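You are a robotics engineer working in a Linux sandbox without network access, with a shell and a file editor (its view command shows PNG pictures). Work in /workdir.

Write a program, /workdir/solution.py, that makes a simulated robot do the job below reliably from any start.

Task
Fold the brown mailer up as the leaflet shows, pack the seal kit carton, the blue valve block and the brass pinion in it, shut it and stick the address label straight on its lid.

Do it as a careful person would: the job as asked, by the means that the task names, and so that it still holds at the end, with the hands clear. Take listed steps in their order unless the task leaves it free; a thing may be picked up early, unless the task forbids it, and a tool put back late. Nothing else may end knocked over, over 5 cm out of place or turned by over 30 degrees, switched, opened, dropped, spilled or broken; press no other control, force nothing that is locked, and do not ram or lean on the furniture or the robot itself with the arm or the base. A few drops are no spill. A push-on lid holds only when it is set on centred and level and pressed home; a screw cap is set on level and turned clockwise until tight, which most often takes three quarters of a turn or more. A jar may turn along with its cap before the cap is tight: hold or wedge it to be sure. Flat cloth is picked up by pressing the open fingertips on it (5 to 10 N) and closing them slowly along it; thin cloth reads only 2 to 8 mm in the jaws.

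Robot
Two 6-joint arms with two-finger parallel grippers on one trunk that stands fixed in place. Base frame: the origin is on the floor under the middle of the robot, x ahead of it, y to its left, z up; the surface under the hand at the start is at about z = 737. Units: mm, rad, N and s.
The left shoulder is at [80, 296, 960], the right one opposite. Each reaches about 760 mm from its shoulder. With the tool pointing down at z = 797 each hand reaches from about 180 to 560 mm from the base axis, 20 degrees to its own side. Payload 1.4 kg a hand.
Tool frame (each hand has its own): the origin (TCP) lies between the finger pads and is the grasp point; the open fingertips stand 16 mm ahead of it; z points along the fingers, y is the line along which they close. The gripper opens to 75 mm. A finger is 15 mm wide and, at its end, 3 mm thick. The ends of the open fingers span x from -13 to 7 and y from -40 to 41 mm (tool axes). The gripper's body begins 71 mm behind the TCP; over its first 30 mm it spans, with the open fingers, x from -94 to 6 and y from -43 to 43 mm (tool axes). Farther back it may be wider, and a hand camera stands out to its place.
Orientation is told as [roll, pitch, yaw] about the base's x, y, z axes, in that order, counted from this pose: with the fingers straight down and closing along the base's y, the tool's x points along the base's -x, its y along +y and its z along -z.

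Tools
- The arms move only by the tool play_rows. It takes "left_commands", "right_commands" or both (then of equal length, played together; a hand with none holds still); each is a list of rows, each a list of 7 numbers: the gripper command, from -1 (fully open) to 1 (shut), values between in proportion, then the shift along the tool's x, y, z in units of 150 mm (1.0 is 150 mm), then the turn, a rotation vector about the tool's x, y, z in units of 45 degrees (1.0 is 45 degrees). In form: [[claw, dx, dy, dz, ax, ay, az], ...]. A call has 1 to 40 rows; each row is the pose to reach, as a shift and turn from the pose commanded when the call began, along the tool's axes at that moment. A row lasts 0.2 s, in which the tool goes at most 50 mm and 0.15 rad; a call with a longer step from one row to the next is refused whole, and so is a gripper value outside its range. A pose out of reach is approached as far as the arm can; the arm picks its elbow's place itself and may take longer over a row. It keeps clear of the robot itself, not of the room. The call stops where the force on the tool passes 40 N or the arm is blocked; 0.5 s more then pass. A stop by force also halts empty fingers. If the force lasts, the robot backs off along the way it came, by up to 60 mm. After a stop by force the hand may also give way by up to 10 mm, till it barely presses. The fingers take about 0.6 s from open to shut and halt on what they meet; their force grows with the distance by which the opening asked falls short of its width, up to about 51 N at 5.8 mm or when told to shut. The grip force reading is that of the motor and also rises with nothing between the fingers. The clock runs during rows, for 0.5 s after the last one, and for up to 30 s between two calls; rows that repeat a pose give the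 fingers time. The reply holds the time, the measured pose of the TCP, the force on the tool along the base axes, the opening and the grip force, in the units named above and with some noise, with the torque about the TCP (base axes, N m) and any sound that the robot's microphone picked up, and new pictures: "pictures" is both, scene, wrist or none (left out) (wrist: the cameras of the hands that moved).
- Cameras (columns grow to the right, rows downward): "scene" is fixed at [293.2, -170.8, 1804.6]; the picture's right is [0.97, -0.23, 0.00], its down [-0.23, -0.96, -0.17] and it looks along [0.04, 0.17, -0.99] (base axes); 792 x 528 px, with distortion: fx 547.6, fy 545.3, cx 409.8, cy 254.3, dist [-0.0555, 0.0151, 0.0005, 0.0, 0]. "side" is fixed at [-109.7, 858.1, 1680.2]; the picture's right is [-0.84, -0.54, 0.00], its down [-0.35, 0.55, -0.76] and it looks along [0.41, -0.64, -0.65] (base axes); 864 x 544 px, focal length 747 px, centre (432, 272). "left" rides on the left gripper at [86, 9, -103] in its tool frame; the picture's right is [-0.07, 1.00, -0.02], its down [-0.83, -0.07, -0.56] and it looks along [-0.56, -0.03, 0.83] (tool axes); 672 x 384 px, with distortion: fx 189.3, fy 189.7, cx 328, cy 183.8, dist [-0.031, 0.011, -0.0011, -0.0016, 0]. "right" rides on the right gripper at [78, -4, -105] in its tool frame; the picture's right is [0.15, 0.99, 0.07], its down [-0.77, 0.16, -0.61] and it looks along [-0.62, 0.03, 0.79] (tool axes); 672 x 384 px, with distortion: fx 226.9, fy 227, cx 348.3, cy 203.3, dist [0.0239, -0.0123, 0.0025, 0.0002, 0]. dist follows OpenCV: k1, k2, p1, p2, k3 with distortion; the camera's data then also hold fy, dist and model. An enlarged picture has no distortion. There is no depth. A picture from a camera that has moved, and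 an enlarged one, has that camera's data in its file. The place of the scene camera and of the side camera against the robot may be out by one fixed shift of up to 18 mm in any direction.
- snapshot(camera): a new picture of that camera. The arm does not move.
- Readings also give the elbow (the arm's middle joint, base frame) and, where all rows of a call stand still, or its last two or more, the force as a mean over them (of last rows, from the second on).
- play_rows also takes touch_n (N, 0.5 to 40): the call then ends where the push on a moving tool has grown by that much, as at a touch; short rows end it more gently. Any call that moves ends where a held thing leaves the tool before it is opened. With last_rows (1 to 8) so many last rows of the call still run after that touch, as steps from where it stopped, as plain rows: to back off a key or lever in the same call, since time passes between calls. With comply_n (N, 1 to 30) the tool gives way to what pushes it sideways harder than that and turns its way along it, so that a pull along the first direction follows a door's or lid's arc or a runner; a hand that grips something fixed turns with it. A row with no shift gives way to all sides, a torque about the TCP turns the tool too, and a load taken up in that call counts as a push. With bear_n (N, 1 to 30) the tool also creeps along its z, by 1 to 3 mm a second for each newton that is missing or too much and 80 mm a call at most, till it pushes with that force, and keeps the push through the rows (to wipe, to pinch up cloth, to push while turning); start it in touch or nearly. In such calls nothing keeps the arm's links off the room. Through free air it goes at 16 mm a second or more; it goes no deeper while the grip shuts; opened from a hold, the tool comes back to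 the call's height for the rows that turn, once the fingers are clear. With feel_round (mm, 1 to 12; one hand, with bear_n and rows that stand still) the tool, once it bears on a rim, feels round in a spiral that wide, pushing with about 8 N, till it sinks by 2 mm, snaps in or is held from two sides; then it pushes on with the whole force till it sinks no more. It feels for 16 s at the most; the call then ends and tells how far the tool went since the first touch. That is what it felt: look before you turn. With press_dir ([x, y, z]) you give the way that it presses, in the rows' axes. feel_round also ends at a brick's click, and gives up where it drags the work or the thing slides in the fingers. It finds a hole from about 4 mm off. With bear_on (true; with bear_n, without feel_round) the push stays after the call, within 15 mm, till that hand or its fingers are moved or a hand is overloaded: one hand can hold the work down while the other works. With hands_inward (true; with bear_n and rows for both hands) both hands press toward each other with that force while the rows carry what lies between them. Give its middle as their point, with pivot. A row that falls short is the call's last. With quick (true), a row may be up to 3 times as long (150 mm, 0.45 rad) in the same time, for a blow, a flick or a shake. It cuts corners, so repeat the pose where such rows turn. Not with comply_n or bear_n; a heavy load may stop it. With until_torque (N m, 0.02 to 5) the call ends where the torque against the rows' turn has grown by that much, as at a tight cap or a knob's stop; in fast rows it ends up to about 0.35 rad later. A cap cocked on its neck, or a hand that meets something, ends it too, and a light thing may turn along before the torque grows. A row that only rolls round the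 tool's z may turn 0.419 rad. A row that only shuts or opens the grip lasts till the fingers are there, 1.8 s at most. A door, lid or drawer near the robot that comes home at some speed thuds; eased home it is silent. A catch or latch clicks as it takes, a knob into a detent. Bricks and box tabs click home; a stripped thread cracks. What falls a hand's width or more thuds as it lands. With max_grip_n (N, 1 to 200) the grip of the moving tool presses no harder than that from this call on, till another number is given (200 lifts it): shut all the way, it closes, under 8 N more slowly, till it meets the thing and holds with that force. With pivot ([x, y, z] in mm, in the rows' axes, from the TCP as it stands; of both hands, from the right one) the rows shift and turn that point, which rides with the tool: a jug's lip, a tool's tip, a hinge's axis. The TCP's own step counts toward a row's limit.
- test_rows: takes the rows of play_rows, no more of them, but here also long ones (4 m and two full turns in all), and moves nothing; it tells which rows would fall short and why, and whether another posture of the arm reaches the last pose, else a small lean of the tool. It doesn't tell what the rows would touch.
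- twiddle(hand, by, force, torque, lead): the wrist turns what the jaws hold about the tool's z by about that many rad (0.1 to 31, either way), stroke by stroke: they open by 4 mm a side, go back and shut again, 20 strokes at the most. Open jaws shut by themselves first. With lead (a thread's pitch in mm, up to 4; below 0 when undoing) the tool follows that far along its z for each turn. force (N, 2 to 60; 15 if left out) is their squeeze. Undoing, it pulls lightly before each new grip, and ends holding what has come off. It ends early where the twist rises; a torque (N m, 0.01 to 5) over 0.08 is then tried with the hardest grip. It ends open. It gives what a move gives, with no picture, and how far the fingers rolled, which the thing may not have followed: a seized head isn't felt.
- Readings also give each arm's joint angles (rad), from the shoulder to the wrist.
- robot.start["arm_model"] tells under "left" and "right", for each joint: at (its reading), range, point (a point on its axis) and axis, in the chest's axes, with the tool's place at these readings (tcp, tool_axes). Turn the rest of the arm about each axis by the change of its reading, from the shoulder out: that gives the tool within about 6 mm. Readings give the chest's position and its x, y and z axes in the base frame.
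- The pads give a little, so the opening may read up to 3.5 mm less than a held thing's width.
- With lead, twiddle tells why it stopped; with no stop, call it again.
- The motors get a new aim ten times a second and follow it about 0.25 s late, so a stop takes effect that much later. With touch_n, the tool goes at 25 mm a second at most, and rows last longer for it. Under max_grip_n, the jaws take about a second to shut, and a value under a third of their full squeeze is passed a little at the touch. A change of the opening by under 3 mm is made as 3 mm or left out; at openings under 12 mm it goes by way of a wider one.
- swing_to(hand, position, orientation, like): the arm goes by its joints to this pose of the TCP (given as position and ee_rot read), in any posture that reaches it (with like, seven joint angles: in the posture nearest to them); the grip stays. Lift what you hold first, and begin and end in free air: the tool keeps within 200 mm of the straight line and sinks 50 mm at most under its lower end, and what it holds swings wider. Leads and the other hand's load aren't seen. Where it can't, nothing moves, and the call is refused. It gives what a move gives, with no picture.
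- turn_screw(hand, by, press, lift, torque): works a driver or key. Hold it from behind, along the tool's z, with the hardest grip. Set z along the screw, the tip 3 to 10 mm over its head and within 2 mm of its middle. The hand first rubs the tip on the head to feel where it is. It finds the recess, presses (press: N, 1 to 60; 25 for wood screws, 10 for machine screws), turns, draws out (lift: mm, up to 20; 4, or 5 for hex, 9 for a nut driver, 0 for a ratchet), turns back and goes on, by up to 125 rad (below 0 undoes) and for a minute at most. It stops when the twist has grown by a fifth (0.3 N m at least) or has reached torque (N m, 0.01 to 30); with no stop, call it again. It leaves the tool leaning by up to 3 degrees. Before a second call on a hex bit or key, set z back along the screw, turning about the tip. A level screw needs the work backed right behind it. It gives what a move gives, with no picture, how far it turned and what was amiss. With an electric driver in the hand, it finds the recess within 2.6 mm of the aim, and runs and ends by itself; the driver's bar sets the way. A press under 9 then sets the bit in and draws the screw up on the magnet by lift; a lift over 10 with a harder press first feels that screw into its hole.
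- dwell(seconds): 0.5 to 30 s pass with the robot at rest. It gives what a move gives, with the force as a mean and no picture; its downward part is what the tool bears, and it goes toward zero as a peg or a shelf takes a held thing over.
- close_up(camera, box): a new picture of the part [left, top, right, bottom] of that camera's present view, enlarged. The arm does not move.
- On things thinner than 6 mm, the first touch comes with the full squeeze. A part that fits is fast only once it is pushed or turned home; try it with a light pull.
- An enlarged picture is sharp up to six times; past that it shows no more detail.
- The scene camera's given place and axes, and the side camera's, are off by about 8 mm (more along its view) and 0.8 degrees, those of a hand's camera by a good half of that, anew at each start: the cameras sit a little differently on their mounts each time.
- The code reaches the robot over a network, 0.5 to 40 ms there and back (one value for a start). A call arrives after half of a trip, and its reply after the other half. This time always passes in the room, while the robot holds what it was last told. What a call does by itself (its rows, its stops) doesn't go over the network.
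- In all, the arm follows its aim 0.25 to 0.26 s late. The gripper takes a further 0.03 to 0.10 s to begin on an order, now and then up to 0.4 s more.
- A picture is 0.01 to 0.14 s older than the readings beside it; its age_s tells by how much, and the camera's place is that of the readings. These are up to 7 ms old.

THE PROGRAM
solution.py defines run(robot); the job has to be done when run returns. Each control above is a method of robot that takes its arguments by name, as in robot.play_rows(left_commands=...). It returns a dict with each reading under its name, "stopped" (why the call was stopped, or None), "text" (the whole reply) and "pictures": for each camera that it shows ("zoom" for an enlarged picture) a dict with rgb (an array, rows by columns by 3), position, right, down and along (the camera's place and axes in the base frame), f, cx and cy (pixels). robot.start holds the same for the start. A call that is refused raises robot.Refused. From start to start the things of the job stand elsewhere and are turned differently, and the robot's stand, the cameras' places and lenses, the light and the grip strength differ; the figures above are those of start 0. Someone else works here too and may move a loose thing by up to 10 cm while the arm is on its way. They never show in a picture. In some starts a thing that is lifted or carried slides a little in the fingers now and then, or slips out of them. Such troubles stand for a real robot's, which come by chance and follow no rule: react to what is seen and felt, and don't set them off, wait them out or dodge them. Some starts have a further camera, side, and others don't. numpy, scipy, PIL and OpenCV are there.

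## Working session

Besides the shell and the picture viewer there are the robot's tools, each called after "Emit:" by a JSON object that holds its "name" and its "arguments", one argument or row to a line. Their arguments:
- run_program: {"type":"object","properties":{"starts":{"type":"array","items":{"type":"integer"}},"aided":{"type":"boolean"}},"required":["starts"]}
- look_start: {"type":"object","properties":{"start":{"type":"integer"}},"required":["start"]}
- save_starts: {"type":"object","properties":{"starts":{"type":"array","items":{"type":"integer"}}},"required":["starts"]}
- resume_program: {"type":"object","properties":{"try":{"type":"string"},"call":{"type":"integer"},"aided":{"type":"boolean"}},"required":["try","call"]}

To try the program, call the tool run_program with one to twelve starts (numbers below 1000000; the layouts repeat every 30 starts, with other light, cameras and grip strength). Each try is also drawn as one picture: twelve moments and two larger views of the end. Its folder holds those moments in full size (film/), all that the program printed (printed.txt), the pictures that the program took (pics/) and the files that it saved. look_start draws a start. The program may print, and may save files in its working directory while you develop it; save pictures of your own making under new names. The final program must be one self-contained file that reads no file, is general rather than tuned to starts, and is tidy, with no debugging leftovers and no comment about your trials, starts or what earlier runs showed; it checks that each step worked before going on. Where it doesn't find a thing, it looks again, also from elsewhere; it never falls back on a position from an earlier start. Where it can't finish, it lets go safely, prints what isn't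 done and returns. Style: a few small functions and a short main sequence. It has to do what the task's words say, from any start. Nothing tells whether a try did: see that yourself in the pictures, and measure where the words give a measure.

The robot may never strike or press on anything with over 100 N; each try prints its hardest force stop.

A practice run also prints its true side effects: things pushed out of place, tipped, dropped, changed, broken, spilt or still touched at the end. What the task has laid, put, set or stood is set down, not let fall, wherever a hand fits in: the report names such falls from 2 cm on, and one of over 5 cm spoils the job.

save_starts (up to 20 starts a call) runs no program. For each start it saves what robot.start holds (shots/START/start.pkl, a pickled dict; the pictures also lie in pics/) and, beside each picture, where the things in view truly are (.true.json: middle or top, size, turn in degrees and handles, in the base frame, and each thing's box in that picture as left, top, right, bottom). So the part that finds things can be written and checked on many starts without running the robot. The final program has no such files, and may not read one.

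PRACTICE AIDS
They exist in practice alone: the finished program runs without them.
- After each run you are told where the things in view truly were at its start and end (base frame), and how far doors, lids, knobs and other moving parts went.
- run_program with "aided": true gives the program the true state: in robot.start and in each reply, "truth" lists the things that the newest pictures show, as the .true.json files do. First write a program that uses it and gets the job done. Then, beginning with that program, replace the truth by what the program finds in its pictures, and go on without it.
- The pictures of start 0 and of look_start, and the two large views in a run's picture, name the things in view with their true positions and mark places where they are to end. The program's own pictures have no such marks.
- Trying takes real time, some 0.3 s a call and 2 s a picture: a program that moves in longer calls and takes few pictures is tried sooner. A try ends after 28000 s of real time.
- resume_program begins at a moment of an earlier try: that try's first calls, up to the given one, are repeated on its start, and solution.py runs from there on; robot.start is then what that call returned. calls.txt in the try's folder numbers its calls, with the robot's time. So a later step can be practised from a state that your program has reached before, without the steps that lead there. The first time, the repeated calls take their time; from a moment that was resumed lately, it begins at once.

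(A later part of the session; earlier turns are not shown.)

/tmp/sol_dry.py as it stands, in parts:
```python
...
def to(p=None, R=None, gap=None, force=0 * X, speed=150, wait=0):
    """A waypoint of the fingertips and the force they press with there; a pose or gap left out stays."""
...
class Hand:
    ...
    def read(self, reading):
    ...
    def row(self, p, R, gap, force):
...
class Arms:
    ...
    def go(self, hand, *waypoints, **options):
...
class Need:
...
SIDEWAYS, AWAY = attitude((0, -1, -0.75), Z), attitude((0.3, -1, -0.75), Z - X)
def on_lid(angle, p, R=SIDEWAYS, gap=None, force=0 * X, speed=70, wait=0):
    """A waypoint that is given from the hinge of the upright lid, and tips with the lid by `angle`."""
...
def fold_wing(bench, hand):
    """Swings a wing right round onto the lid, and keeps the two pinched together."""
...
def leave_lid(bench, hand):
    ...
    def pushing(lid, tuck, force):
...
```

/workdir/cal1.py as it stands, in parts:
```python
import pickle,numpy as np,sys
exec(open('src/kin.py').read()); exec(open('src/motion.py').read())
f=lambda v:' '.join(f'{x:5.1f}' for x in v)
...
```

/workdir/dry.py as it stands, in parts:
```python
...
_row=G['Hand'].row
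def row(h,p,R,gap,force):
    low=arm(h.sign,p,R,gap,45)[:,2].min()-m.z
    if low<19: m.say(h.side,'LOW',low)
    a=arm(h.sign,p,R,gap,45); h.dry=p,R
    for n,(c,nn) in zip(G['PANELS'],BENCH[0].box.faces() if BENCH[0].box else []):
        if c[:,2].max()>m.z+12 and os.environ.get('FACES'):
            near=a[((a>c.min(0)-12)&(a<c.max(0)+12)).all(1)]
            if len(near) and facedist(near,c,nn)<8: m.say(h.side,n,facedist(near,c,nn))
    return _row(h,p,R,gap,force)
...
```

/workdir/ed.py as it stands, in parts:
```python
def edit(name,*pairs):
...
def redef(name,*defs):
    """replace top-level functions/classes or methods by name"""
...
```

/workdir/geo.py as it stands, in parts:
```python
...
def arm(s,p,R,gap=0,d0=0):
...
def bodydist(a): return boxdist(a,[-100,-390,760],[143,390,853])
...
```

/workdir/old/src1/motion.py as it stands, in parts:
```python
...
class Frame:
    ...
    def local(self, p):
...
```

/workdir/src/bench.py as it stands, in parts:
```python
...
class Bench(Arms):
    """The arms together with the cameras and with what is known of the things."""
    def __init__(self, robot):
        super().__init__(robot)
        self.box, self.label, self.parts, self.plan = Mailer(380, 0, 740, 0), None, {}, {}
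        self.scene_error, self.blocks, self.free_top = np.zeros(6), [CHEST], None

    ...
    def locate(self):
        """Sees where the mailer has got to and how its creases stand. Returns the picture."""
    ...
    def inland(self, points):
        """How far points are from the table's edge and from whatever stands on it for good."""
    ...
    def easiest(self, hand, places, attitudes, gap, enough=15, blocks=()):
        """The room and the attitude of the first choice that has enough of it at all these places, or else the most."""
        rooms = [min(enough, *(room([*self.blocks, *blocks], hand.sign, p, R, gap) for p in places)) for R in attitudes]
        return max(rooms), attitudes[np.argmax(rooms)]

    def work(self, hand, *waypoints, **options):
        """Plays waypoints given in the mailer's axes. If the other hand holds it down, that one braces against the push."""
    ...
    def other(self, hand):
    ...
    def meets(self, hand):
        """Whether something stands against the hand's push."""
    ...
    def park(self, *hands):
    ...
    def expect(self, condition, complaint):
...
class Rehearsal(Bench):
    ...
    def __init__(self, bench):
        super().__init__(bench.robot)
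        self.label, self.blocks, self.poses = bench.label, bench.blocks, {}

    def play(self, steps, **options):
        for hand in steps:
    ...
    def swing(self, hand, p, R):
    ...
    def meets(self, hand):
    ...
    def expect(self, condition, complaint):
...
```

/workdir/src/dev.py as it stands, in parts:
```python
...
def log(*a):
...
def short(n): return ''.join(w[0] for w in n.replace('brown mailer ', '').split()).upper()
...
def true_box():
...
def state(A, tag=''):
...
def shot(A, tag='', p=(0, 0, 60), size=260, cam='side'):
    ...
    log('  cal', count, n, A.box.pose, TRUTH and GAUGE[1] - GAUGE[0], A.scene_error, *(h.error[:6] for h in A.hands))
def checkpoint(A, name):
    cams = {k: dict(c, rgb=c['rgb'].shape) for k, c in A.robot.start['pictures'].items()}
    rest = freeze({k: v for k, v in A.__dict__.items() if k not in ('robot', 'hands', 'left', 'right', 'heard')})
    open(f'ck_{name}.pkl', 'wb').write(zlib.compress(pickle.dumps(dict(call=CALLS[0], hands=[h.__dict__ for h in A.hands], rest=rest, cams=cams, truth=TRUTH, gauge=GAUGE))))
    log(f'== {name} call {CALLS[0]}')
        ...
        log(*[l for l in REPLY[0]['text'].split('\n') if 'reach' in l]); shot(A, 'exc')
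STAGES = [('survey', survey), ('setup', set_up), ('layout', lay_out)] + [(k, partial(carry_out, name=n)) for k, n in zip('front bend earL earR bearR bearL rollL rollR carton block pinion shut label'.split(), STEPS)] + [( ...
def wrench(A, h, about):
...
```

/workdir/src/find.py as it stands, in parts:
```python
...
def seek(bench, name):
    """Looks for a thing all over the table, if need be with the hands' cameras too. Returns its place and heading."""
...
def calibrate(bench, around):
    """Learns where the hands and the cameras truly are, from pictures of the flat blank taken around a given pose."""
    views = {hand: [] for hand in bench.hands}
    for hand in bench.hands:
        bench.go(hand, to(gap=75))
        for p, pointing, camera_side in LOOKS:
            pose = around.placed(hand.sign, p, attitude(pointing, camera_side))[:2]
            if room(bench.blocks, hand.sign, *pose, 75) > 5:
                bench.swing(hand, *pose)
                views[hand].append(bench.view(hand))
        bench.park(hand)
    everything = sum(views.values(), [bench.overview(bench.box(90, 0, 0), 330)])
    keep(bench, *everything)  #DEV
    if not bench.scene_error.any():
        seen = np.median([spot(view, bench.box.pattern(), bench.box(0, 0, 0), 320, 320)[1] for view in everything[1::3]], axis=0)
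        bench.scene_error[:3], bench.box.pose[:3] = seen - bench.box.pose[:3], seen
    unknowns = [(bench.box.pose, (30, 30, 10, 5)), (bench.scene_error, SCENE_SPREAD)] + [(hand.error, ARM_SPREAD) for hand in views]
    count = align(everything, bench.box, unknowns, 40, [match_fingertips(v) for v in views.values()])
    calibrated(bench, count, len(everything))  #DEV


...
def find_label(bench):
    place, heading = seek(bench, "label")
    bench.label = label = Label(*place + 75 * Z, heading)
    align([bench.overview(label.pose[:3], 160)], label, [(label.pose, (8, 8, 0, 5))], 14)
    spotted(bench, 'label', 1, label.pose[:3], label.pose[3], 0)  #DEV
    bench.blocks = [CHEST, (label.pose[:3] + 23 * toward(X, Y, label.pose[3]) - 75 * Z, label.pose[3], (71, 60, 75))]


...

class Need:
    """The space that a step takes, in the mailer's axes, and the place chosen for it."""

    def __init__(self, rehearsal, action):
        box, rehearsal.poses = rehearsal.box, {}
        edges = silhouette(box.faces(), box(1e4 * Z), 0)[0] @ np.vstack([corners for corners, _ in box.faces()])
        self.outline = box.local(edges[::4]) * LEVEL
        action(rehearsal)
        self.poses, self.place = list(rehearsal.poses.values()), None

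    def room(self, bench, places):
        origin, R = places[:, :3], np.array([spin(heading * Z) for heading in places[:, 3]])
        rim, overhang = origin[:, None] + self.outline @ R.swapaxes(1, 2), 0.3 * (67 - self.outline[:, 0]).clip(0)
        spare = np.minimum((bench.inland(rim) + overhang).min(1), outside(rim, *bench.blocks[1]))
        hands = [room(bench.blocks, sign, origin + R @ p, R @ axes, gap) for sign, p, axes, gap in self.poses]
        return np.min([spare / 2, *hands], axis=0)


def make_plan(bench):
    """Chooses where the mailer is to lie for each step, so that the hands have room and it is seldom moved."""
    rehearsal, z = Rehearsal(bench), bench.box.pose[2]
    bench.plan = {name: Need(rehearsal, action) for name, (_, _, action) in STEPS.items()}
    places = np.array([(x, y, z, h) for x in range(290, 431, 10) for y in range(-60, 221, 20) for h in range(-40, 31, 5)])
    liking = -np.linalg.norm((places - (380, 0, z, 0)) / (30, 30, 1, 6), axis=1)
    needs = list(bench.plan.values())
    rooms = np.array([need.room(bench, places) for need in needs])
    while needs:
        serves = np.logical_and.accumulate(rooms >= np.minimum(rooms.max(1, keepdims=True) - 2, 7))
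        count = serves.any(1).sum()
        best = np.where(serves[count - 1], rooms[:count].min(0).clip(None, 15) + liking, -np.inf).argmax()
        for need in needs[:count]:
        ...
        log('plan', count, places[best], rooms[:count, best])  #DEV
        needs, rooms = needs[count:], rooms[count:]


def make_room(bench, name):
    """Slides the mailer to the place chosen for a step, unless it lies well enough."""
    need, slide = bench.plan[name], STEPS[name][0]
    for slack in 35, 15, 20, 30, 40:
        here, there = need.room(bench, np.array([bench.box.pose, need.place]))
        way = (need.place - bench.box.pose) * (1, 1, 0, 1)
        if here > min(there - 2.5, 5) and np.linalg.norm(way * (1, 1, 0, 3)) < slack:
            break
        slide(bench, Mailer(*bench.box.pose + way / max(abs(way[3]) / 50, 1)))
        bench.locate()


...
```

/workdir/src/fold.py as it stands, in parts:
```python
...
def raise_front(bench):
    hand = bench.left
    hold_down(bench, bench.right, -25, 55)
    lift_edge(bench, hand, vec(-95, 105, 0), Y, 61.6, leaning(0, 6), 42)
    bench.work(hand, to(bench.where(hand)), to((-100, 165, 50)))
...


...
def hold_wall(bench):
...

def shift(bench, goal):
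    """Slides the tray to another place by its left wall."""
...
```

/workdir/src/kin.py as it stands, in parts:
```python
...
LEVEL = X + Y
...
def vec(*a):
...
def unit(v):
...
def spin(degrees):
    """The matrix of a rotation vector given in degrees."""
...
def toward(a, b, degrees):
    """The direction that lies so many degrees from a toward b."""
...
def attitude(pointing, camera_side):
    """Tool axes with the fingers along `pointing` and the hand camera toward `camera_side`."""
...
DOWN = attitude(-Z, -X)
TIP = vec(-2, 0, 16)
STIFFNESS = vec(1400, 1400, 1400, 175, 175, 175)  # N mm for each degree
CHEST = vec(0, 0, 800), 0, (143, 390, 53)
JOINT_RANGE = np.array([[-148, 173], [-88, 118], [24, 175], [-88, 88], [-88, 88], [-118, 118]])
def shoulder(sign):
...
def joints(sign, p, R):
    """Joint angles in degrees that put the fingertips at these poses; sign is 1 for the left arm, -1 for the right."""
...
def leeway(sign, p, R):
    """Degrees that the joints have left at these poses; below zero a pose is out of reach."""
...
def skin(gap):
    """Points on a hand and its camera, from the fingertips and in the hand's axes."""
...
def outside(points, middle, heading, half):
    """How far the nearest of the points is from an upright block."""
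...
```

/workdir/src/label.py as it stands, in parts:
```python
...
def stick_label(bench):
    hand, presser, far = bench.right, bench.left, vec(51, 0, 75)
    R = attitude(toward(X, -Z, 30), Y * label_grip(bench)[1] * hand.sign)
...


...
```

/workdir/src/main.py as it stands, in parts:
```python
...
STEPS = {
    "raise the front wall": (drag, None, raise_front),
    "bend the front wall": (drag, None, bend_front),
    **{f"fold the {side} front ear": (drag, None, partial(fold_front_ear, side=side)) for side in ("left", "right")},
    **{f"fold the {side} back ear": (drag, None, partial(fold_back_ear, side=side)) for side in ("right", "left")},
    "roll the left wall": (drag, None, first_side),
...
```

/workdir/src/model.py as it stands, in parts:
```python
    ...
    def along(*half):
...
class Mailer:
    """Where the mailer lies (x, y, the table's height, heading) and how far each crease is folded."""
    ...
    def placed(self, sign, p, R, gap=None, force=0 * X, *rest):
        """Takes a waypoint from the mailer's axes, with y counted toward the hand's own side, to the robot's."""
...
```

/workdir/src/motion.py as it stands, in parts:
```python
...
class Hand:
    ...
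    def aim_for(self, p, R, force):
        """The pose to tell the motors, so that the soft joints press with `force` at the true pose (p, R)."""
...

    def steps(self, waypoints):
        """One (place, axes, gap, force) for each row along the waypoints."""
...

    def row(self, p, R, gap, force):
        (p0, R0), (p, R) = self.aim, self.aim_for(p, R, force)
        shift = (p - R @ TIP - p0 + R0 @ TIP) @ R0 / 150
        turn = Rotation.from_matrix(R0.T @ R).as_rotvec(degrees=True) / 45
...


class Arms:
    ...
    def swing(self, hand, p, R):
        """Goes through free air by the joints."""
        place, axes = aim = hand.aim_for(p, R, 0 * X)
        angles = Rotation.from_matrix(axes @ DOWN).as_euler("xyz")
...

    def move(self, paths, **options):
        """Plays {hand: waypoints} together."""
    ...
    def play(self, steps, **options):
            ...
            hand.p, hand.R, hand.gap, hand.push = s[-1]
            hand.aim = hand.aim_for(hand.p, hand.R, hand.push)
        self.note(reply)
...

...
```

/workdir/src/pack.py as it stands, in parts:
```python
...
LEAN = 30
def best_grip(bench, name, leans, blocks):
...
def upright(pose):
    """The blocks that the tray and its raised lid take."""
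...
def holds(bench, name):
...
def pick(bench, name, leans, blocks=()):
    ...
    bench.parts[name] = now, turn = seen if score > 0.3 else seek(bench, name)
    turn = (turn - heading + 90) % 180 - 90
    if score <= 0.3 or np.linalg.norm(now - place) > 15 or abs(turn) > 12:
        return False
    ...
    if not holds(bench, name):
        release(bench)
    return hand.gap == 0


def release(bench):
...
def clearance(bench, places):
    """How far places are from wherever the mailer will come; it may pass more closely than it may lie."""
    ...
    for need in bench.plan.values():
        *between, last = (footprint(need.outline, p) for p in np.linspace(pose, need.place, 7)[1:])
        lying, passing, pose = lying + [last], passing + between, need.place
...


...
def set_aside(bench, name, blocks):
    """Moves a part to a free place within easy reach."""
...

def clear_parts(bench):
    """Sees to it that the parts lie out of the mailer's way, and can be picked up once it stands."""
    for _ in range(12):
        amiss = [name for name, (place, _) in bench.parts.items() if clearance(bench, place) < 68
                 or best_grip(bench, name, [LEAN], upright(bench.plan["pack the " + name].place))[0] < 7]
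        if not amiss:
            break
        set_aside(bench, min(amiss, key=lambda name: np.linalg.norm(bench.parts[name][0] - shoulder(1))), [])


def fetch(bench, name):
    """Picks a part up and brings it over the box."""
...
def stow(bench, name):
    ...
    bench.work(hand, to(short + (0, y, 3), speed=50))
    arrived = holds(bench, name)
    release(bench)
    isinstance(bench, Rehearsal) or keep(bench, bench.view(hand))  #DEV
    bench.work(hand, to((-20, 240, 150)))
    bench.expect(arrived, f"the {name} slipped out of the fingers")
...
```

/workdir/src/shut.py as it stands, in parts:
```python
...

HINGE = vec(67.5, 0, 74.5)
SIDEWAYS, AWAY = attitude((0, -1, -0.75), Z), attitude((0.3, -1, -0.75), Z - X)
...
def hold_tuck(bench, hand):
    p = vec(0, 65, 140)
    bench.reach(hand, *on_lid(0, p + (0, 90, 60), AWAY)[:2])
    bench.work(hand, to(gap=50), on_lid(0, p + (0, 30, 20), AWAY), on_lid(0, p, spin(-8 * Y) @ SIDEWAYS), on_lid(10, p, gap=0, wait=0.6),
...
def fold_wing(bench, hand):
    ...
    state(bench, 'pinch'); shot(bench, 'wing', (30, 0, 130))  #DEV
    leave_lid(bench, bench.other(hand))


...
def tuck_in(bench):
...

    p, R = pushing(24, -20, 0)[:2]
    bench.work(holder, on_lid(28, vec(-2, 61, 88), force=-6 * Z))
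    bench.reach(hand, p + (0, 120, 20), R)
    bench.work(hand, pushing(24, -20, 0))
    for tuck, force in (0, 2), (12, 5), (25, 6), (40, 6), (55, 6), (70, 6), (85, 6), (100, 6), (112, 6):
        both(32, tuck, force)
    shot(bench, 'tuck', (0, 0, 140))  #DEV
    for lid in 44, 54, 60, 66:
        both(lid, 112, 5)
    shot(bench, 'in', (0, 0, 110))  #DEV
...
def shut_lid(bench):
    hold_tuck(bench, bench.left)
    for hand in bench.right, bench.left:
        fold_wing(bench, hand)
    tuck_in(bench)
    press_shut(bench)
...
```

View /workdir/pics/m.png

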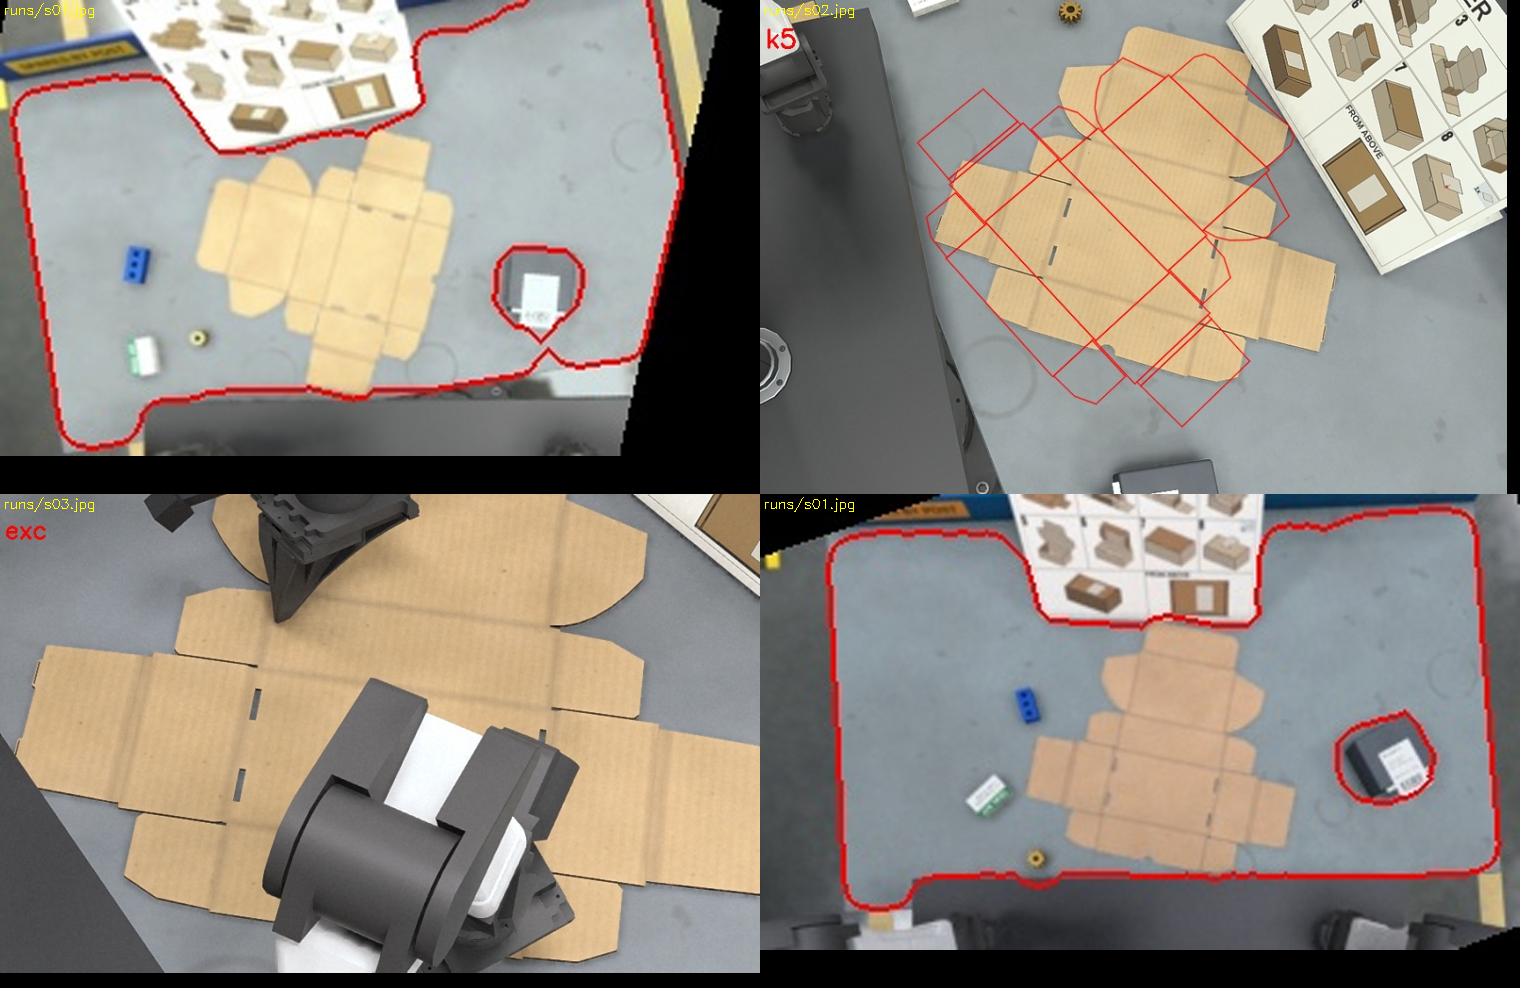

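```bash
cd /workdir && cat > exp/body.py <<'E'

def run(robot):
    A = Bench(robot); rng = np.random.default_rng(0); out = []
    A.park(A.right); h = A.left
    for gap in 0, 30, 75:
        A.swing(h, vec(380, 150, 860), DOWN); A.go(h, to(gap=gap, wait=.6))
        while len([o for o in out if o[2] == gap]) < 70:
            R = spin(rng.uniform(-30, 20) * Z) @ attitude((rng.uniform(-.2, .9), rng.uniform(-1, .2), -1), toward(-X, Y, rng.choice([0, 0, 45, 90, -60])))
            p = vec(450, rng.uniform(0, 420), rng.choice([735, 750, 770, 800, 830]))
            while outside(skin(gap) @ R.T + p, *CHEST) > 45 and p[0] > 100: p = p - X
            if p[0] <= 100 or min(leeway(1, p, R), leeway(1, p - 50 * X, R)) < 4: continue
            P = [p + 60 * X + 30 * Z] + [p - 1.5 * k * X for k in range(39)]
            r = robot.test_rows(left_commands=[h.row(q, R, gap, 0 * X) for q in P])
            out.append((P, R, gap, r['text']))
    pickle.dump(out, open('d.pkl', 'wb'))
E
./mk exp/body.py
```

```text
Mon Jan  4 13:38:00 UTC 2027
```

Emit:
{"name": "run_program", "arguments": {
  "starts": [0],
  "aided": true
}}

```text
start 0: the program ran to its end; ended at 18 s after 217 calls; force stops 0; side effects: none; picture: runs/069_start0/film.png
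truly, at the start (base frame, mm): brown mailer middle [382.0, 15.0, 739.0], turned -96.0 degrees; seal kit carton middle [328.0, 345.0, 746.0], turned 45.0 degrees; brown mailer inside top [386.0, 15.0, 740.0], turned -96.0 degrees; blue valve block middle [481.0, 296.0, 745.0], turned -13.0 degrees; brass pinion middle [250.0, 260.0, 745.0], turned 61.0 degrees; address label middle [371.0, -345.0, 812.0], turned -84.0 degrees; label feeder middle [406.0, -342.0, 775.0], turned -84.0 degrees; brown mailer left front ear middle [297.0, 161.0, 739.0], turned to -0.0 degrees (shut 90.0, open 0.0); brown mailer left inner wall middle [408.0, 238.0, 739.0], turned to 0.0 degrees (shut 90.0, open 0.0); brown mailer left wall top middle [403.0, 199.0, 739.0], turned to 0.0 degrees (shut 90.0, open 0.0); brown mailer left outer wall middle [399.0, 160.0, 739.0], turned to 0.0 degrees (shut 90.0, open 0.0); brown mailer right inner wall middle [357.0, -207.0, 739.0], turned to 0.0 degrees (shut 90.0, open 0.0); brown mailer right wall top middle [362.0, -168.0, 739.0], turned to 0.0 degrees (shut 90.0, open 0.0); brown mailer front wall middle [280.0, 27.0, 739.0], turned to 0.0 degrees (shut 90.0, open 0.0); brown mailer left back ear middle [499.0, 138.0, 739.0], turned to 0.0 degrees (shut 90.0, open 0.0); brown mailer right outer wall middle [366.0, -129.0, 739.0], turned to -0.0 degrees (shut 90.0, open 0.0)
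truly, at the end (base frame, mm): brown mailer middle [382.0, 15.0, 739.0], turned -96.0 degrees; seal kit carton middle [328.0, 345.0, 746.0], turned 45.0 degrees; brown mailer inside top [386.0, 15.0, 740.0], turned -96.0 degrees; blue valve block middle [481.0, 296.0, 745.0], turned -13.0 degrees; brass pinion middle [250.0, 260.0, 745.0], turned 61.0 degrees; address label middle [371.0, -345.0, 812.0], turned -84.0 degrees; brown mailer left outer wall middle [399.0, 160.0, 739.0], turned to 0.0 degrees (shut 90.0, open 0.0); brown mailer left wall top middle [403.0, 199.0, 739.0], turned to 0.0 degrees (shut 90.0, open 0.0); brown mailer left front ear middle [297.0, 161.0, 739.0], turned to -0.0 degrees (shut 90.0, open 0.0); brown mailer left inner wall middle [408.0, 238.0, 739.0], turned to 0.0 degrees (shut 90.0, open 0.0); brown mailer left back ear middle [499.0, 138.0, 739.0], turned to 0.0 degrees (shut 90.0, open 0.0); brown mailer front wall middle [280.0, 27.0, 739.0], turned to 0.0 degrees (shut 90.0, open 0.0); brown mailer back wall middle [485.0, 4.0, 739.0], turned to -0.0 degrees (shut 90.0, open 0.0); brown mailer left lid wing middle [600.0, 116.0, 739.0], turned to 0.0 degrees (shut 90.0, open 0.0); brown mailer lid middle [586.0, -8.0, 739.0], turned to -0.0 degrees (shut 90.0, open 0.0); brown mailer right outer wall middle [366.0, -129.0, 739.0], turned to -0.0 degrees (shut 90.0, open 0.0)
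truly, parts that move: brown mailer left front ear turns from 90 (shut) to 0 (open) degrees: -0 at the start, -0 to -0 on the way, -0 at the end; brown mailer left inner wall turns from 90 (shut) to 0 (open) degrees: 0 at the start, 0 to 0 on the way, 0 at the end; brown mailer left wall top turns from 90 (shut) to 0 (open) degrees: 0 at the start, 0 to 0 on the way, 0 at the end; brown mailer left outer wall turns from 90 (shut) to 0 (open) degrees: 0 at the start, 0 to 0 on the way, 0 at the end; brown mailer right inner wall turns from 90 (shut) to 0 (open) degrees: 0 at the start, 0 to 0 on the way, 0 at the end; brown mailer right wall top turns from 90 (shut) to 0 (open) degrees: 0 at the start, 0 to 0 on the way, 0 at the end; brown mailer front wall turns from 90 (shut) to 0 (open) degrees: 0 at the start, 0 to 0 on the way, 0 at the end; brown mailer left back ear turns from 90 (shut) to 0 (open) degrees: 0 at the start, 0 to 0 on the way, 0 at the end
```

```bash
cd /workdir && python3 - <<'E'
import pickle,re
exec(open('geo.py').read())
np.set_printoptions(precision=1,suppress=True,linewidth=200)
D=pickle.load(open('runs/069_start0/d.pkl','rb'))
print(D[0][3][:500])
rows=[]
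for P,R,gap,t in D:
    m=re.search(r'rows? (\d+)',t)
    if not m or 'body' not in t: print('none',gap,t[:100]); continue
    k=int(m[1])-1; p=P[k]+.75*X
    S=skin(gap)@R.T+p; d=(abs(S-CHEST[0])-CHEST[2]).max(1); i=d.argmin()
    rows.append((i%len(S[::2]),gap,k,d.min(),bodydist(arm(1,p,R,gap)),*S[i],*R[:,0],*R[:,2]))
rows=np.array(rows)
for i in np.unique(rows[:,0]):
    r=rows[rows[:,0]==i]; print(skin(0)[int(i)],len(r),np.percentile(r[:,3],(0,10,50,90,100)),np.percentile(r[:,4],(0,10,50,90,100)))
print(rows[np.argsort(-rows[:,3])[:12]])
E
```

```text
left hand would fall short: row 25, 26, 27, 28, 29, 30, 31, 32, 33, 34, 35, 36, 37, 38, 39, 40 (row 25: the arm would meet the robot's body; short by 3.0 mm and 0.0 rad; no clear posture reaches the last pose from here; it does with the tool turned by [-0.262, -0.017, -0.017] rad about the base axes)
none 0 every row is in reach
none 0 every row is in reach
none 0 every row is in reach
none 0 every row is in reach
none 0 every row is in reach
none 0 every row is in reach
none 0 every row is in reach
none 0 every row is in reach
none 0 every row is in reach
none 0 every row is in reach
none 0 every row is in reach
none 0 every row is in reach
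none 0 every row is in reach
none 0 every row is in reach
none 0 every row is in reach
none 0 every row is in reach
none 0 every row is in reach
none 0 every row is in reach
none 0 every row is in reach
none 0 every row is in reach
none 0 every row is in reach
none 0 every row is in reach
none 0 every row is in reach
none 0 every row is in reach
none 30 every row is in reach
none 30 every row is in reach
none 30 every row is in reach
none 30 every row is in reach
none 30 every row is in reach
none 30 every row is in reach
none 30 every row is in reach
none 30 every row is in reach
none 30 every row is in reach
none 30 every row is in reach
none 30 every row is in reach
none 30 every row is in reach
none 30 every row is in reach
none 30 every row is in reach
none 30 every row is in reach
none 30 every row is in reach
none 30 every row is in reach
none 30 every row is in reach
none 30 every row is in reach
none 75 every row is in reach
none 75 every row is in reach
none 75 every row is in reach
none 75 every row is in reach
none 75 every row is in reach
none 75 every row is in reach
none 75 every row is in reach
none 75 every row is in reach
none 75 every row is in reach
none 75 every row is in reach
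none 75 every row is in reach
none 75 every row is in reach
none 75 every row is in reach
none 75 every row is in reach
none 75 every row is in reach
none 75 every row is in reach
[6. 2. 0.] 10 [17.2 19.4 21.1 44.1 45.7] [16.2 17.9 20.4 41.4 43.7]
[-38.  10. -36.] 1 [18.8 18.8 18.8 18.8 18.8] [17.8 17.8 17.8 17.8 17.8]
[  8.  10. -36.] 13 [15.9 16.1 17.3 40.4 45.2] [16.7 16.8 18.1 38.9 44.5]
[-92.  26. -72.] 3 [16.8 17.1 18.4 19.8 20.1] [15.8 15.9 16.3 17.4 17.7]
[  8.  26. -72.] 26 [13.8 14.5 17.9 23.1 43.8] [10.4 15.  17.2 19.  41.1]
[   8.   44. -105.] 14 [ 8.1  9.1 18.  35.5 45.5] [ 8.3  8.7 11.2 38.3 49.1]
[ -94.   44. -105.] 2 [10.5 11.2 14.  16.8 17.5] [10.1 10.5 12.1 13.7 14.1]
[ 112.   12. -138.] 59 [ 1.3  4.3  8.2 14.8 21.7] [ 1.8  4.3  8.3 16.9 22.6]
[  98.   12. -119.] 20 [ 6.4  7.3 11.  26.  28.4] [ 1.9  6.2 11.6 30.1 32.5]
[  94.   12. -153.] 3 [ 7.6 10.3 21.2 35.9 39.6] [ 6.6 10.7 26.8 32.4 33.8]
[[  1.    0.    1.   45.7  43.7 188.7 344.  800.1  -1.    0.    0.1  -0.1   0.1  -1. ]
 [  7.   75.    1.   45.5  49.1 188.5 365.  887.6  -1.   -0.1  -0.2   0.2  -0.6  -0.8]
 [  3.    0.    1.   45.2  44.5 188.2 347.  867.4  -0.9  -0.3   0.   -0.1   0.1  -1. ]
 [  3.   75.    1.   44.9  43.7 187.9 255.8 838.4  -1.    0.    0.   -0.   -0.5  -0.9]
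 [  1.   75.    2.   43.9  41.1 186.9 375.6 798.4  -0.8  -0.5   0.   -0.    0.   -1. ]
 [  6.    0.    2.   43.8  41.1 186.8 284.5 879.9  -0.7   0.6  -0.2   0.4   0.2  -0.9]
 [ 11.   30.   27.   39.6  33.8 149.4 429.6 857.6  -0.6   0.8  -0.2   0.3  -0.   -1. ]
 [  1.   75.   17.   37.7  40.9 163.8 427.7 806.3  -0.9  -0.3   0.3  -0.   -0.7  -0.7]
 [  7.   75.   31.   36.4  33.4 179.4 352.7 806.7  -0.5   0.5  -0.6   0.5  -0.4  -0.8]
 [  7.   30.   10.   33.2  40.4 174.9 399.5 886.2  -0.8  -0.5   0.1   0.2  -0.6  -0.8]
 [  7.    0.   24.   30.   25.3 153.6 420.  840.6  -0.9   0.2  -0.3   0.2  -0.4  -0.9]
 [ 10.    0.   23.   28.4  29.8 171.4 411.1 834.1  -1.   -0.2   0.    0.1  -0.7  -0.7]]
```

```bash
cd /workdir && python3 - <<'E'
import pickle,re
exec(open('geo.py').read())
np.set_printoptions(precision=0,suppress=True,linewidth=200)
D=pickle.load(open('runs/069_start0/d.pkl','rb'))
free=[];rows=[]
for P,R,gap,t in D:
    m=re.search(r'rows? (\d+)',t)
    if not m:
        S=skin(gap)@R.T+P[-1]; d=(abs(S-CHEST[0])-CHEST[2]).max(1); free.append(d.min()); continue
    k=int(m[1])-1; p=P[k]+.75*X
    S=skin(gap)@R.T+p; d=(abs(S-CHEST[0])-CHEST[2]).max(1); i=d.argmin()
    w=p - R @ (TIP + (44, 0, 166.3))
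    rows.append((d.min(),i%14,*S[i],*w,*joints(1,p,R)))
print(np.sort(free))
rows=np.array(rows); print(rows[np.argsort(-rows[:,0])[:22]]); print(np.sort(rows[:,0]))
E
```

```text
[-12. -12.   2.   6.   6.   8.   8.   8.   9.   9.   9.  10.  10.  10.  10.  11.  11.  12.  12.  13.  13.  13.  13.  14.  15.  18.  19.  19.  20.  20.  20.  20.  21.  21.  21.  21.  21.  22.  22.
  23.  23.  25.  25.  25.  25.  26.  27.  27.  31.  31.  32.  34.  34.  36.  38.  38.  43.  44.  44.]
[[  46.    1.  189.  344.  800.  248.  324.  978.    7.   -2.  149.   36.    7.    8.]
 [  45.    7.  188.  365.  888.  221.  377.  983.   26.   -6.  150.   40.  -37.   24.]
 [  45.    3.  188.  347.  867.  251.  332. 1008.    9.   -7.  144.   46.    9.   -9.]
 [  45.    3.  188.  256.  838.  243.  285.  988.   -5.   -7.  150.   36.  -29.   -4.]
 [  44.    1.  187.  376.  798.  216.  430.  981.   40.   -1.  147.   35.    3.    8.]
 [  44.    6.  187.  285.  880.  189.  248.  998.  -22.  -29.  162.   26.   21.   20.]
 [  40.   11.  149.  430.  858.  229.  332.  918.   11.    8.  164.   -8.   -6.   62.]
 [  38.    1.  164.  428.  806.  227.  543.  947.   56.   33.  116.   71.  -23.   41.]
 [  36.    7.  179.  353.  807.  195.  387.  902.   33.   13.  167.  -18.  -36.   69.]
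 [  33.    7.  175.  399.  886.  220.  443.  967.   42.    9.  142.   45.  -36.   12.]
 [  30.    7.  154.  420.  841.  199.  481.  909.   52.   23.  142.   29.  -25.   72.]
 [  28.   10.  171.  411.  834.  296.  495.  868.   40.   44.  118.   41.  -37.   33.]
 [  26.   10.  169.  414.  773.  244.  397.  907.   28.   17.  158.  -19.  -28.   45.]
 [  26.   10.  169.  406.  824.  302.  470.  869.   35.   43.  121.   40.  -38.   40.]
 [  25.    7.  144.   76.  878.  161.   58.  977.  -67.    7.  142.    7.    9.   22.]
 [  25.    6.  168.  353.  845.  222.  318.  951.    6.    0.  156.   32.   -2.   81.]
 [  25.    6.  160.  415.  800.  244.  490.  878.   46.   38.  128.   42.  -21.  -12.]
 [  23.   10.  166.  413.  768.  205.  399.  916.   34.    9.  161.   -2.  -51.   73.]
 [  23.    1.  166.  143.  856.  267.  263.  967.  -10.    7.  144.   41.  -39.   14.]
 [  23.   10.  166.  406.  789.  239.  404.  925.   30.   13.  151.   12.  -46.   64.]
 [  22.    3.  165.  301.  854.  153.  311. 1009.    6.  -46.  164.   47.  -22.   85.]
 [  22.    1.  165.   98.  802.  236.   77.  976.  -52.   18.  126.   44.   -3.  -63.]]
[ 1.  3.  4.  4.  4.  4.  4.  5.  5.  5.  5.  6.  6.  6.  6.  6.  6.  7.  7.  7.  7.  7.  7.  7.  7.  7.  7.  7.  8.  8.  8.  8.  8.  8.  8.  8.  8.  9.  9.  9.  9.  9.  9.  9.  9.  9.  9.  9.  9.
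  9.  9.  9. 10. 10. 10. 11. 11. 11. 11. 11. 11. 11. 11. 12. 12. 12. 12. 12. 13. 13. 14. 14. 14. 14. 14. 14. 15. 15. 15. 15. 15. 16. 16. 16. 16. 16. 16. 17. 17. 17. 17. 17. 17. 17. 17. 18. 18. 18.
 18. 18. 18. 18. 18. 18. 18. 18. 18. 18. 18. 19. 19. 19. 19. 19. 20. 20. 20. 20. 20. 20. 20. 21. 21. 21. 21. 21. 21. 21. 22. 22. 22. 23. 23. 23. 25. 25. 25. 26. 26. 28. 30. 33. 36. 38. 40. 44. 44.
 45. 45. 45. 46.]
```

```bash
cd /workdir && python3 - <<'E'
import pickle,re
exec(open('geo.py').read())
np.set_printoptions(precision=0,suppress=True,linewidth=200)
D=pickle.load(open('runs/069_start0/d.pkl','rb'))
def skin(gap):
    half = [(x, gap / 2 + y, -d) for d, y, xs in ((0, 2, (-6, 6)), (36, 10, (-38, 8)), (72, 26, (-92, -43, 8))) for x in xs]
    half += [(8, 44, -105), (-94, 44, -105), (50,8,-138),(112, 12, -138), (98, 12, -119), (94, 12, -153), (-12, 30, -200), (-72, 30, -200)]
    return np.vstack([half, np.multiply(half, (1, -1, 1))])
for sh in (50,60,70):
  B=[(vec(0,0,800),0,(143,400,53)),(vec(60,300,900),0,(sh,sh,100))]
  free=[];rows=[]
  for P,R,gap,t in D:
    m=re.search(r'rows? (\d+)',t); f=lambda p:min(outside(skin(gap)@R.T+p,*b) for b in B)
    if not m: free.append(min(map(f,P))); continue
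    k=int(m[1])-1; p=P[k]+.75*X
    cam=p+R@(100,0,-135)
    rows.append((f(p),k,gap,*p,*cam,np.hypot(cam[0]-60,cam[1]-300),*joints(1,p,R)))
  rows=np.array(rows); print(sh,np.sort(free)[:12],np.percentile(rows[:,0],(0,2,5,10,25,50,75,90,95,100)))
  if sh==60: print(rows[np.argsort(-rows[:,0])[:12]]); print(rows[np.argsort(rows[:,0])[:8]])
E
```

```text
50 [-12. -12.  -4.   2.   2.   3.   5.   6.   6.   8.   8.   8.] [-23. -15.   0.   4.   7.  11.  18.  20.  22.  30.]
60 [-12. -12. -10.  -8.  -7.  -5.  -2.  -0.   2.   2.   3.   6.] [-33. -25. -10.   4.   7.  11.  18.  20.  22.  30.]
[[ 30.  27.  30. 260. 358. 735. 160. 441. 842. 173.  11.   8. 164.  -8.  -6.  62.]
 [ 28.  17.  75. 185. 403. 830.  95. 472. 954. 176.  56.  33. 116.  71. -23.  41.]
 [ 25.  31.   0. 218.  39. 800. 177. 177. 887. 170. -67.   7. 142.   7.   9.  22.]
 [ 25.  23.   0. 185. 349. 770. 177. 452. 902. 192.   6.   0. 156.  32.  -2.  81.]
 [ 23.  27.   0. 284. 313. 770. 165. 431. 776. 168.  34.   9. 161.  -2. -51.  73.]
 [ 22.  27.  30. 285. 309. 770. 166. 425. 796. 163.  30.  13. 151.  12. -46.  64.]
 [ 22.  17.  30. 174.  83. 800.  92.  53. 944. 249. -52.  18. 126.  44.  -3. -63.]
 [ 22.  17.   0. 271. 292. 735. 181. 198. 841. 158.   6.   8. 164. -11.   2. -54.]
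 [ 21.  23.   0. 172. 258. 800. 162. 372. 923. 125. -20. -10. 154.  41. -10.  53.]
 [ 21.  17.   0. 282. 171. 735. 180.  84. 837. 247. -29.  13. 162. -16.  12. -87.]
 [ 21.  21.  75. 251. 337. 770. 173. 246. 888. 125.  33.  -5. 166.   0. -15. -44.]
 [ 21.  34.  30. 293. 413. 770. 154. 427. 863. 159.  11.   4. 162. -16.  12.  45.]]
[[-33.   1.  75. 217. 271. 830.  92. 336. 921.  48.  26.  -6. 150.  40. -37.  24.]
 [-33.   1.  75. 195. 197. 830.  99. 264. 951.  53.  -5.  -7. 150.  36. -29.  -4.]
 [-28.   1.   0. 195. 346. 800. 103. 330. 940.  53.   7.  -2. 149.  36.   7.   8.]
 [-25.   2.   0. 237. 314. 830. 104. 349. 927.  66. -22. -29. 162.  26.  21.  20.]
 [-23.   1.   0. 196. 345. 830. 112. 294. 967.  53.   9.  -7. 144.  46.   9.  -9.]
 [-20.   2.  75. 171. 412. 800.  93. 356. 938.  65.  40.  -1. 147.  35.   3.   8.]
 [-16.  10.  30. 228. 316. 830. 112. 341. 949.  66.  42.   9. 142.  45. -36.  12.]
 [-11.  16.  75. 181. 169. 830. 122. 286. 936.  64. -10.   7. 144.  41. -39.  14.]]
70 [-18. -17. -15. -12. -12. -12. -10. -10.  -8.  -7.   0.   0.] [-43. -35. -20.   1.   7.  11.  18.  20.  21.  30.]
```

```bash
cd /workdir && cp -r src old/src_068 && python3 - <<'E'
from ed import *
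edit('kin','CHEST = vec(0, 0, 800), 0, (143, 390, 53)','CHEST, SHOULDER = (vec(0, 0, 800), 0, (143, 405, 53)), (vec(60, 300, 900), 0, (38, 38, 100))')
edit('motion','''    def row(self, p, R, gap, force):
        (p0, R0), (p, R) = self.aim, self.aim_for(p, R, force)
''','''    def order(self, p, R, gap, force):
        """The same, but kept off the robot's chest."""
        p, R = self.aim_for(p, R, force)
        return p + max(0, 14 - outside(p + skin(gap) @ R.T, *CHEST)) * X, R

    def row(self, *step):
        (p0, R0), (p, R), gap = self.aim, self.order(*step), step[2]
''','aim = hand.aim_for(p, R, 0 * X)','aim = hand.order(p, R, hand.gap, 0 * X)','hand.aim = hand.aim_for(hand.p, hand.R, hand.push)','hand.aim = hand.order(*s[-1])')
s=open('src/motion.py').read(); a=s.index('    def order('); b=s.index('    def row('); c=s.index('    def steps('); open('src/motion.py','w').write(s[:c]+s[a:b]+s[c:a]+s[b:])
edit('bench','np.zeros(6), [CHEST], None','np.zeros(6), [CHEST, SHOULDER], None',
'''        rooms = [min(enough, *(room([*self.blocks, *blocks], hand.sign, p, R, gap) for p in places)) for R in attitudes]
''','''        rooms = [min(enough, *(room([*self.blocks, *blocks], hand.sign, *pose, gap)
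                               for p in places for pose in ((p, R), hand.aim_for(p, R, 0 * X)))) for R in attitudes]
''','''        self.label, self.blocks, self.poses = bench.label, bench.blocks, {}
''','''        self.label, self.blocks, self.poses = bench.label, bench.blocks, {}
        self.left.error, self.right.error = bench.left.error, bench.right.error
''')
edit('find','bench.blocks = [CHEST, (label','bench.blocks = [CHEST, SHOULDER, (label','''        needs, rooms = needs[count:], rooms[count:]
''','''        needs, rooms = needs[count:], rooms[count:]
''','''            if room(bench.blocks, hand.sign, *pose, 75) > 5:
                bench.swing(hand, *pose)''','''            if bench.easiest(hand, [p], [R], 75)[0] > 5:
                bench.swing(hand, p, R)''','            pose = around.placed(','            p, R = around.placed(')
redef('find','''
    def room(self, bench, places):
        origin, R = places[:, :3], np.array([spin(heading * Z) for heading in places[:, 3]])
        hands = [room(bench.blocks, sign, origin + R @ p, R @ axes, gap) for sign, p, axes, gap in self.poses]
        return np.min([self.spare(bench, places) / 2, *hands], axis=0)

    def spare(self, bench, places):
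        """How far the outline stays from what is in its way. It may hang over the table's near edge."""
        rim = np.array([place[:3] + self.outline @ spin(place[3] * Z).T for place in places])
        return np.minimum(bench.inland(rim + 60 * X * (rim[..., :1] < 250)).min(1), outside(rim, *bench.blocks[-1]))

    def route(self, bench, start):
        """Poses from `start` to the chosen place, each moved aside as far as the outline needs."""
        aside = np.array([(x, y, 0, 0) for x in range(-120, 41, 8) for y in range(-80, 81, 16)])
        poses = np.linspace(start, self.place, int(apart(start, self.place) / 20) + 3)[1:]
        poses[:, 2] = start[2]
        for pose in poses[:-1]:
            pose += aside[(self.spare(bench, pose + aside).clip(None, 6) - np.linalg.norm(aside, axis=1) / 3).argmax()]
        return poses
''','''
def make_room(bench, name):
    """Slides the mailer to the place chosen for a step, unless it lies well enough."""
    need, slide = bench.plan[name], STEPS[name][0]
    for slack in 35, 15, 20, 30, 40:
        here, there = need.room(bench, np.array([bench.box.pose, need.place]))
        if here > min(there - 2.5, 5) and apart(bench.box.pose, need.place) < slack or apart(bench.box.pose, need.place) < slack / 5:
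            break
        slide(bench, [Mailer(*pose) for pose in need.route(bench, bench.box.pose) if abs(pose[3] - bench.box.pose[3]) < 50])
        bench.locate()
''','''
def drag(bench, route, grip=vec(10, 140, 3), force=8):
    """Presses a fingertip of each hand on the mailer and slides it along."""
    box, strokes, heading = bench.box, {}, (bench.box.pose[3] + route[-1].pose[3]) / 2
    for hand in bench.hands:
        p = spin(-heading * (abs(heading) > 30) * Z) @ (grip * (1, hand.sign, 1))
        out = unit((box(p) - shoulder(hand.sign)) * LEVEL)
        choices = [attitude(k * out - Z - 0.2 * hand.sign * Y, side) for side in (-X, hand.sign * np.cross(Z, out)) for k in (0, 0.3, 0.6)]
        R = bench.easiest(hand, [box(p), box(p + 110 * Z), *(stop(p) - 25 * X for stop in route)], choices, 0)[1]
        bench.swing(hand, box(p + 110 * Z), R)
        strokes[hand] = [to(box(p + 20 * Z), gap=0), to(box(p - 3 * Z), speed=60), to(force=-force * Z)]
    bench.move(strokes)
    paths = {hand: [hand.at] + [stop(box.local(hand.at)) for stop in route] for hand in strokes}
    bench.move({hand: [to(b, force=force * (0.38 * unit(b - a) - Z), speed=300) for a, b in zip(path, path[1:])]
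                for hand, path in paths.items()})
    state(bench, 'drag')  #DEV
    for _ in range(3):
        bench.move({hand: [to(hand.p + (path[-1] - hand.at).clip(-8, 8) * LEVEL, force=None)] for hand, path in paths.items()})
    state(bench, 'drag')  #DEV
    bench.move({hand: [to(hand.at, force=-force * Z), to(), to(hand.at + 90 * Z), to(hand.at + (0, 90 * hand.sign, 130))] for hand in paths})
    box.pose[:] = route[-1].pose
    bench.park()
''')
edit('find','''class Need:''','''def apart(a, b):
    """How far two poses of the mailer are from each other, in mm at its flaps."""
    return np.linalg.norm((a - b) * (1, 1, 0, 3))


class Need:''')
edit('fold','def shift(bench, goal):','def shift(bench, route):','''    hand = bench.left
    hold_wall(bench)
    p, R = bench.box.local''','''    hand, goal = bench.left, route[-1]
    hold_wall(bench)
    p, R = bench.box.local''')
edit('pack','''    turn = (turn - heading + 90) % 180 - 90
''','''    turn = 0 if name == "pinion" else (turn - heading + 90) % 180 - 90
''','''for p in np.linspace(pose, need.place, 7)[1:])''','''for p in need.route(bench, pose))''',
'''    release(bench)
    bench.parts[name] = place, 0 if name == "pinion" else heading
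''','''    arrived = holds(bench, name)
    release(bench)
    bench.parts[name] = (place, heading) if arrived else seek(bench, name)
''')
redef('pack','''
def clear_parts(bench):
    """Sees to it that the parts lie out of the mailer's way, and can be picked up once it stands."""
    for _ in range(12):
        free = clearance(bench, np.array([place for place, _ in bench.parts.values()]))
        amiss = [name for name, spare in zip(bench.parts, free)
                 if spare < 68 or best_grip(bench, name, [LEAN], upright(bench.plan["pack the " + name].place))[0] < 7]
        if not amiss:
            break
        set_aside(bench, min(amiss, key=lambda name: np.linalg.norm(bench.parts[name][0] - shoulder(1))), [])
''')
edit('shut','''    leave_lid(bench, bench.other(hand))
''','''

def crease_tuck(bench):
    """The left hand, which has the tuck flap, bends it while the right one holds the lid."""
    for angle in 25, 50, 70, 88, 65, 40:
        turn = spin(-angle * Y)
        bench.work(bench.left, on_lid(10, 129 * Z + turn @ (TUCK_GRIP - 129 * Z), turn @ SIDEWAYS))
        state(bench, angle)  #DEV
        if angle == 88: shot(bench, 'crease', (30, 0, 160))  #DEV
''','''    p = vec(0, 65, 140)
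''','''    p = TUCK_GRIP
''','HINGE = vec(67.5, 0, 74.5)','HINGE, TUCK_GRIP = vec(67.5, 0, 74.5), vec(0, 62, 150)',
'''    p, R = pushing(24, -20, 0)[:2]''','''    p, R = pushing(24, 10, 0)[:2]''','''bench.work(hand, pushing(24, -20, 0))''','''bench.work(hand, pushing(24, 10, 0))''',
'(0, 2), (12, 5), (25, 6), (40, 6), (55, 6), (70, 6), (85, 6), (100, 6), (112, 6):','(25, 0), (40, 1), (55, 2.5), (70, 4), (85, 5), (100, 6), (112, 6):',
'''    shot(bench, 'tuck', (0, 0, 140))  #DEV
''','''    shot(bench, 'tuck', (0, 0, 140))  #DEV
    bench.expect(np.linalg.norm(hand.p - hand.at) < 25 and bench.meets(hand), "the finger has slipped off the tuck flap")
''','''    for hand in bench.right, bench.left:
        fold_wing(bench, hand)
''','''    fold_wing(bench, bench.right)
    crease_tuck(bench)
    leave_lid(bench, bench.left)
    fold_wing(bench, bench.left)
    leave_lid(bench, bench.right)
''')
edit('label','vec(51, 0, 75)','vec(46, 0, 75)')
edit('dev',"('end', lambda A: (A.park(), ","('end', lambda A: (A.park(), A.robot.snapshot(camera='scene'), verdict(A), ",'def checkpoint(','''def verdict(A):
    if not TRUTH: return
    T = true_box(); L = TRUTH['address label']
    log('VERDICT label', T.local(np.array(L['centre'])), (L['yaw'] + 90 - T.pose[3] + 90) % 180 - 90, L['tilt'], 'lid', T.local(np.array(TRUTH['brown mailer lid']['centre'])), *(f"{short(n)}={t['now']:.0f}" for n, t in sorted(TRUTH.items()) if 'now' in t and abs(t['now'] - 90) > 3))
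def checkpoint(''')
E
./mk; for n in 0 24; do (time python3 dry.py $n) 2>&1 | grep -v '^$\|user\|sys' & done; wait; tail -5 runs/068_start0/log.txt runs/068_start1/log.txt
```

```text
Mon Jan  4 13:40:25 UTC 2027
plan 7 [380. 20. 737.5 -10. ] [14.2 13.4 14.2 14.4 14.2 8.8 10. ];plan 4 [400. 80. 737.5 5. ] [15.3 25.7 28.3 29.3];plan 1 [430. -40. 737.5 -10. ] [7.];plan 1 [430. 0. 737.5 15. ] [7.5];aside block [420. 400. 737.5] 15.524110996754258;EXC KeyError('brown mailer lid') ['<lambda>:1533', 'verdict:1511'];
!! left J4 shut_lid:1304>crease_tuck:1239=0
!!  ARMS shut_lid:1308>tuck_in:1274>both:1262=16
dry: t 531 calls 382
real	0m45.146s
plan 1 [340. 80. 740.5 -20. ] [10.];plan 1 [350. 60. 740.5 5. ] [2.2];plan 4 [330. 80. 740.5 0. ] [10.4 11. 9. 10.4];plan 1 [350. 60. 740.5 -10. ] [-0.2];plan 4 [400. 140. 740.5 10. ] [15.8 25.1 25.1 21.6];plan 2 [430. -20. 740.5 -5. ] [ 4.4 13.4];aside pinion [410. 430. 740.5] 20.37643521383639;
!! left J4 shut_lid:1304>crease_tuck:1239=-3
!! right J3 peel_label:1337=1 peel_label:1338>settle:248=2
dry: t 601 calls 440
real	0m47.534stail: option used in invalid context -- 5
```

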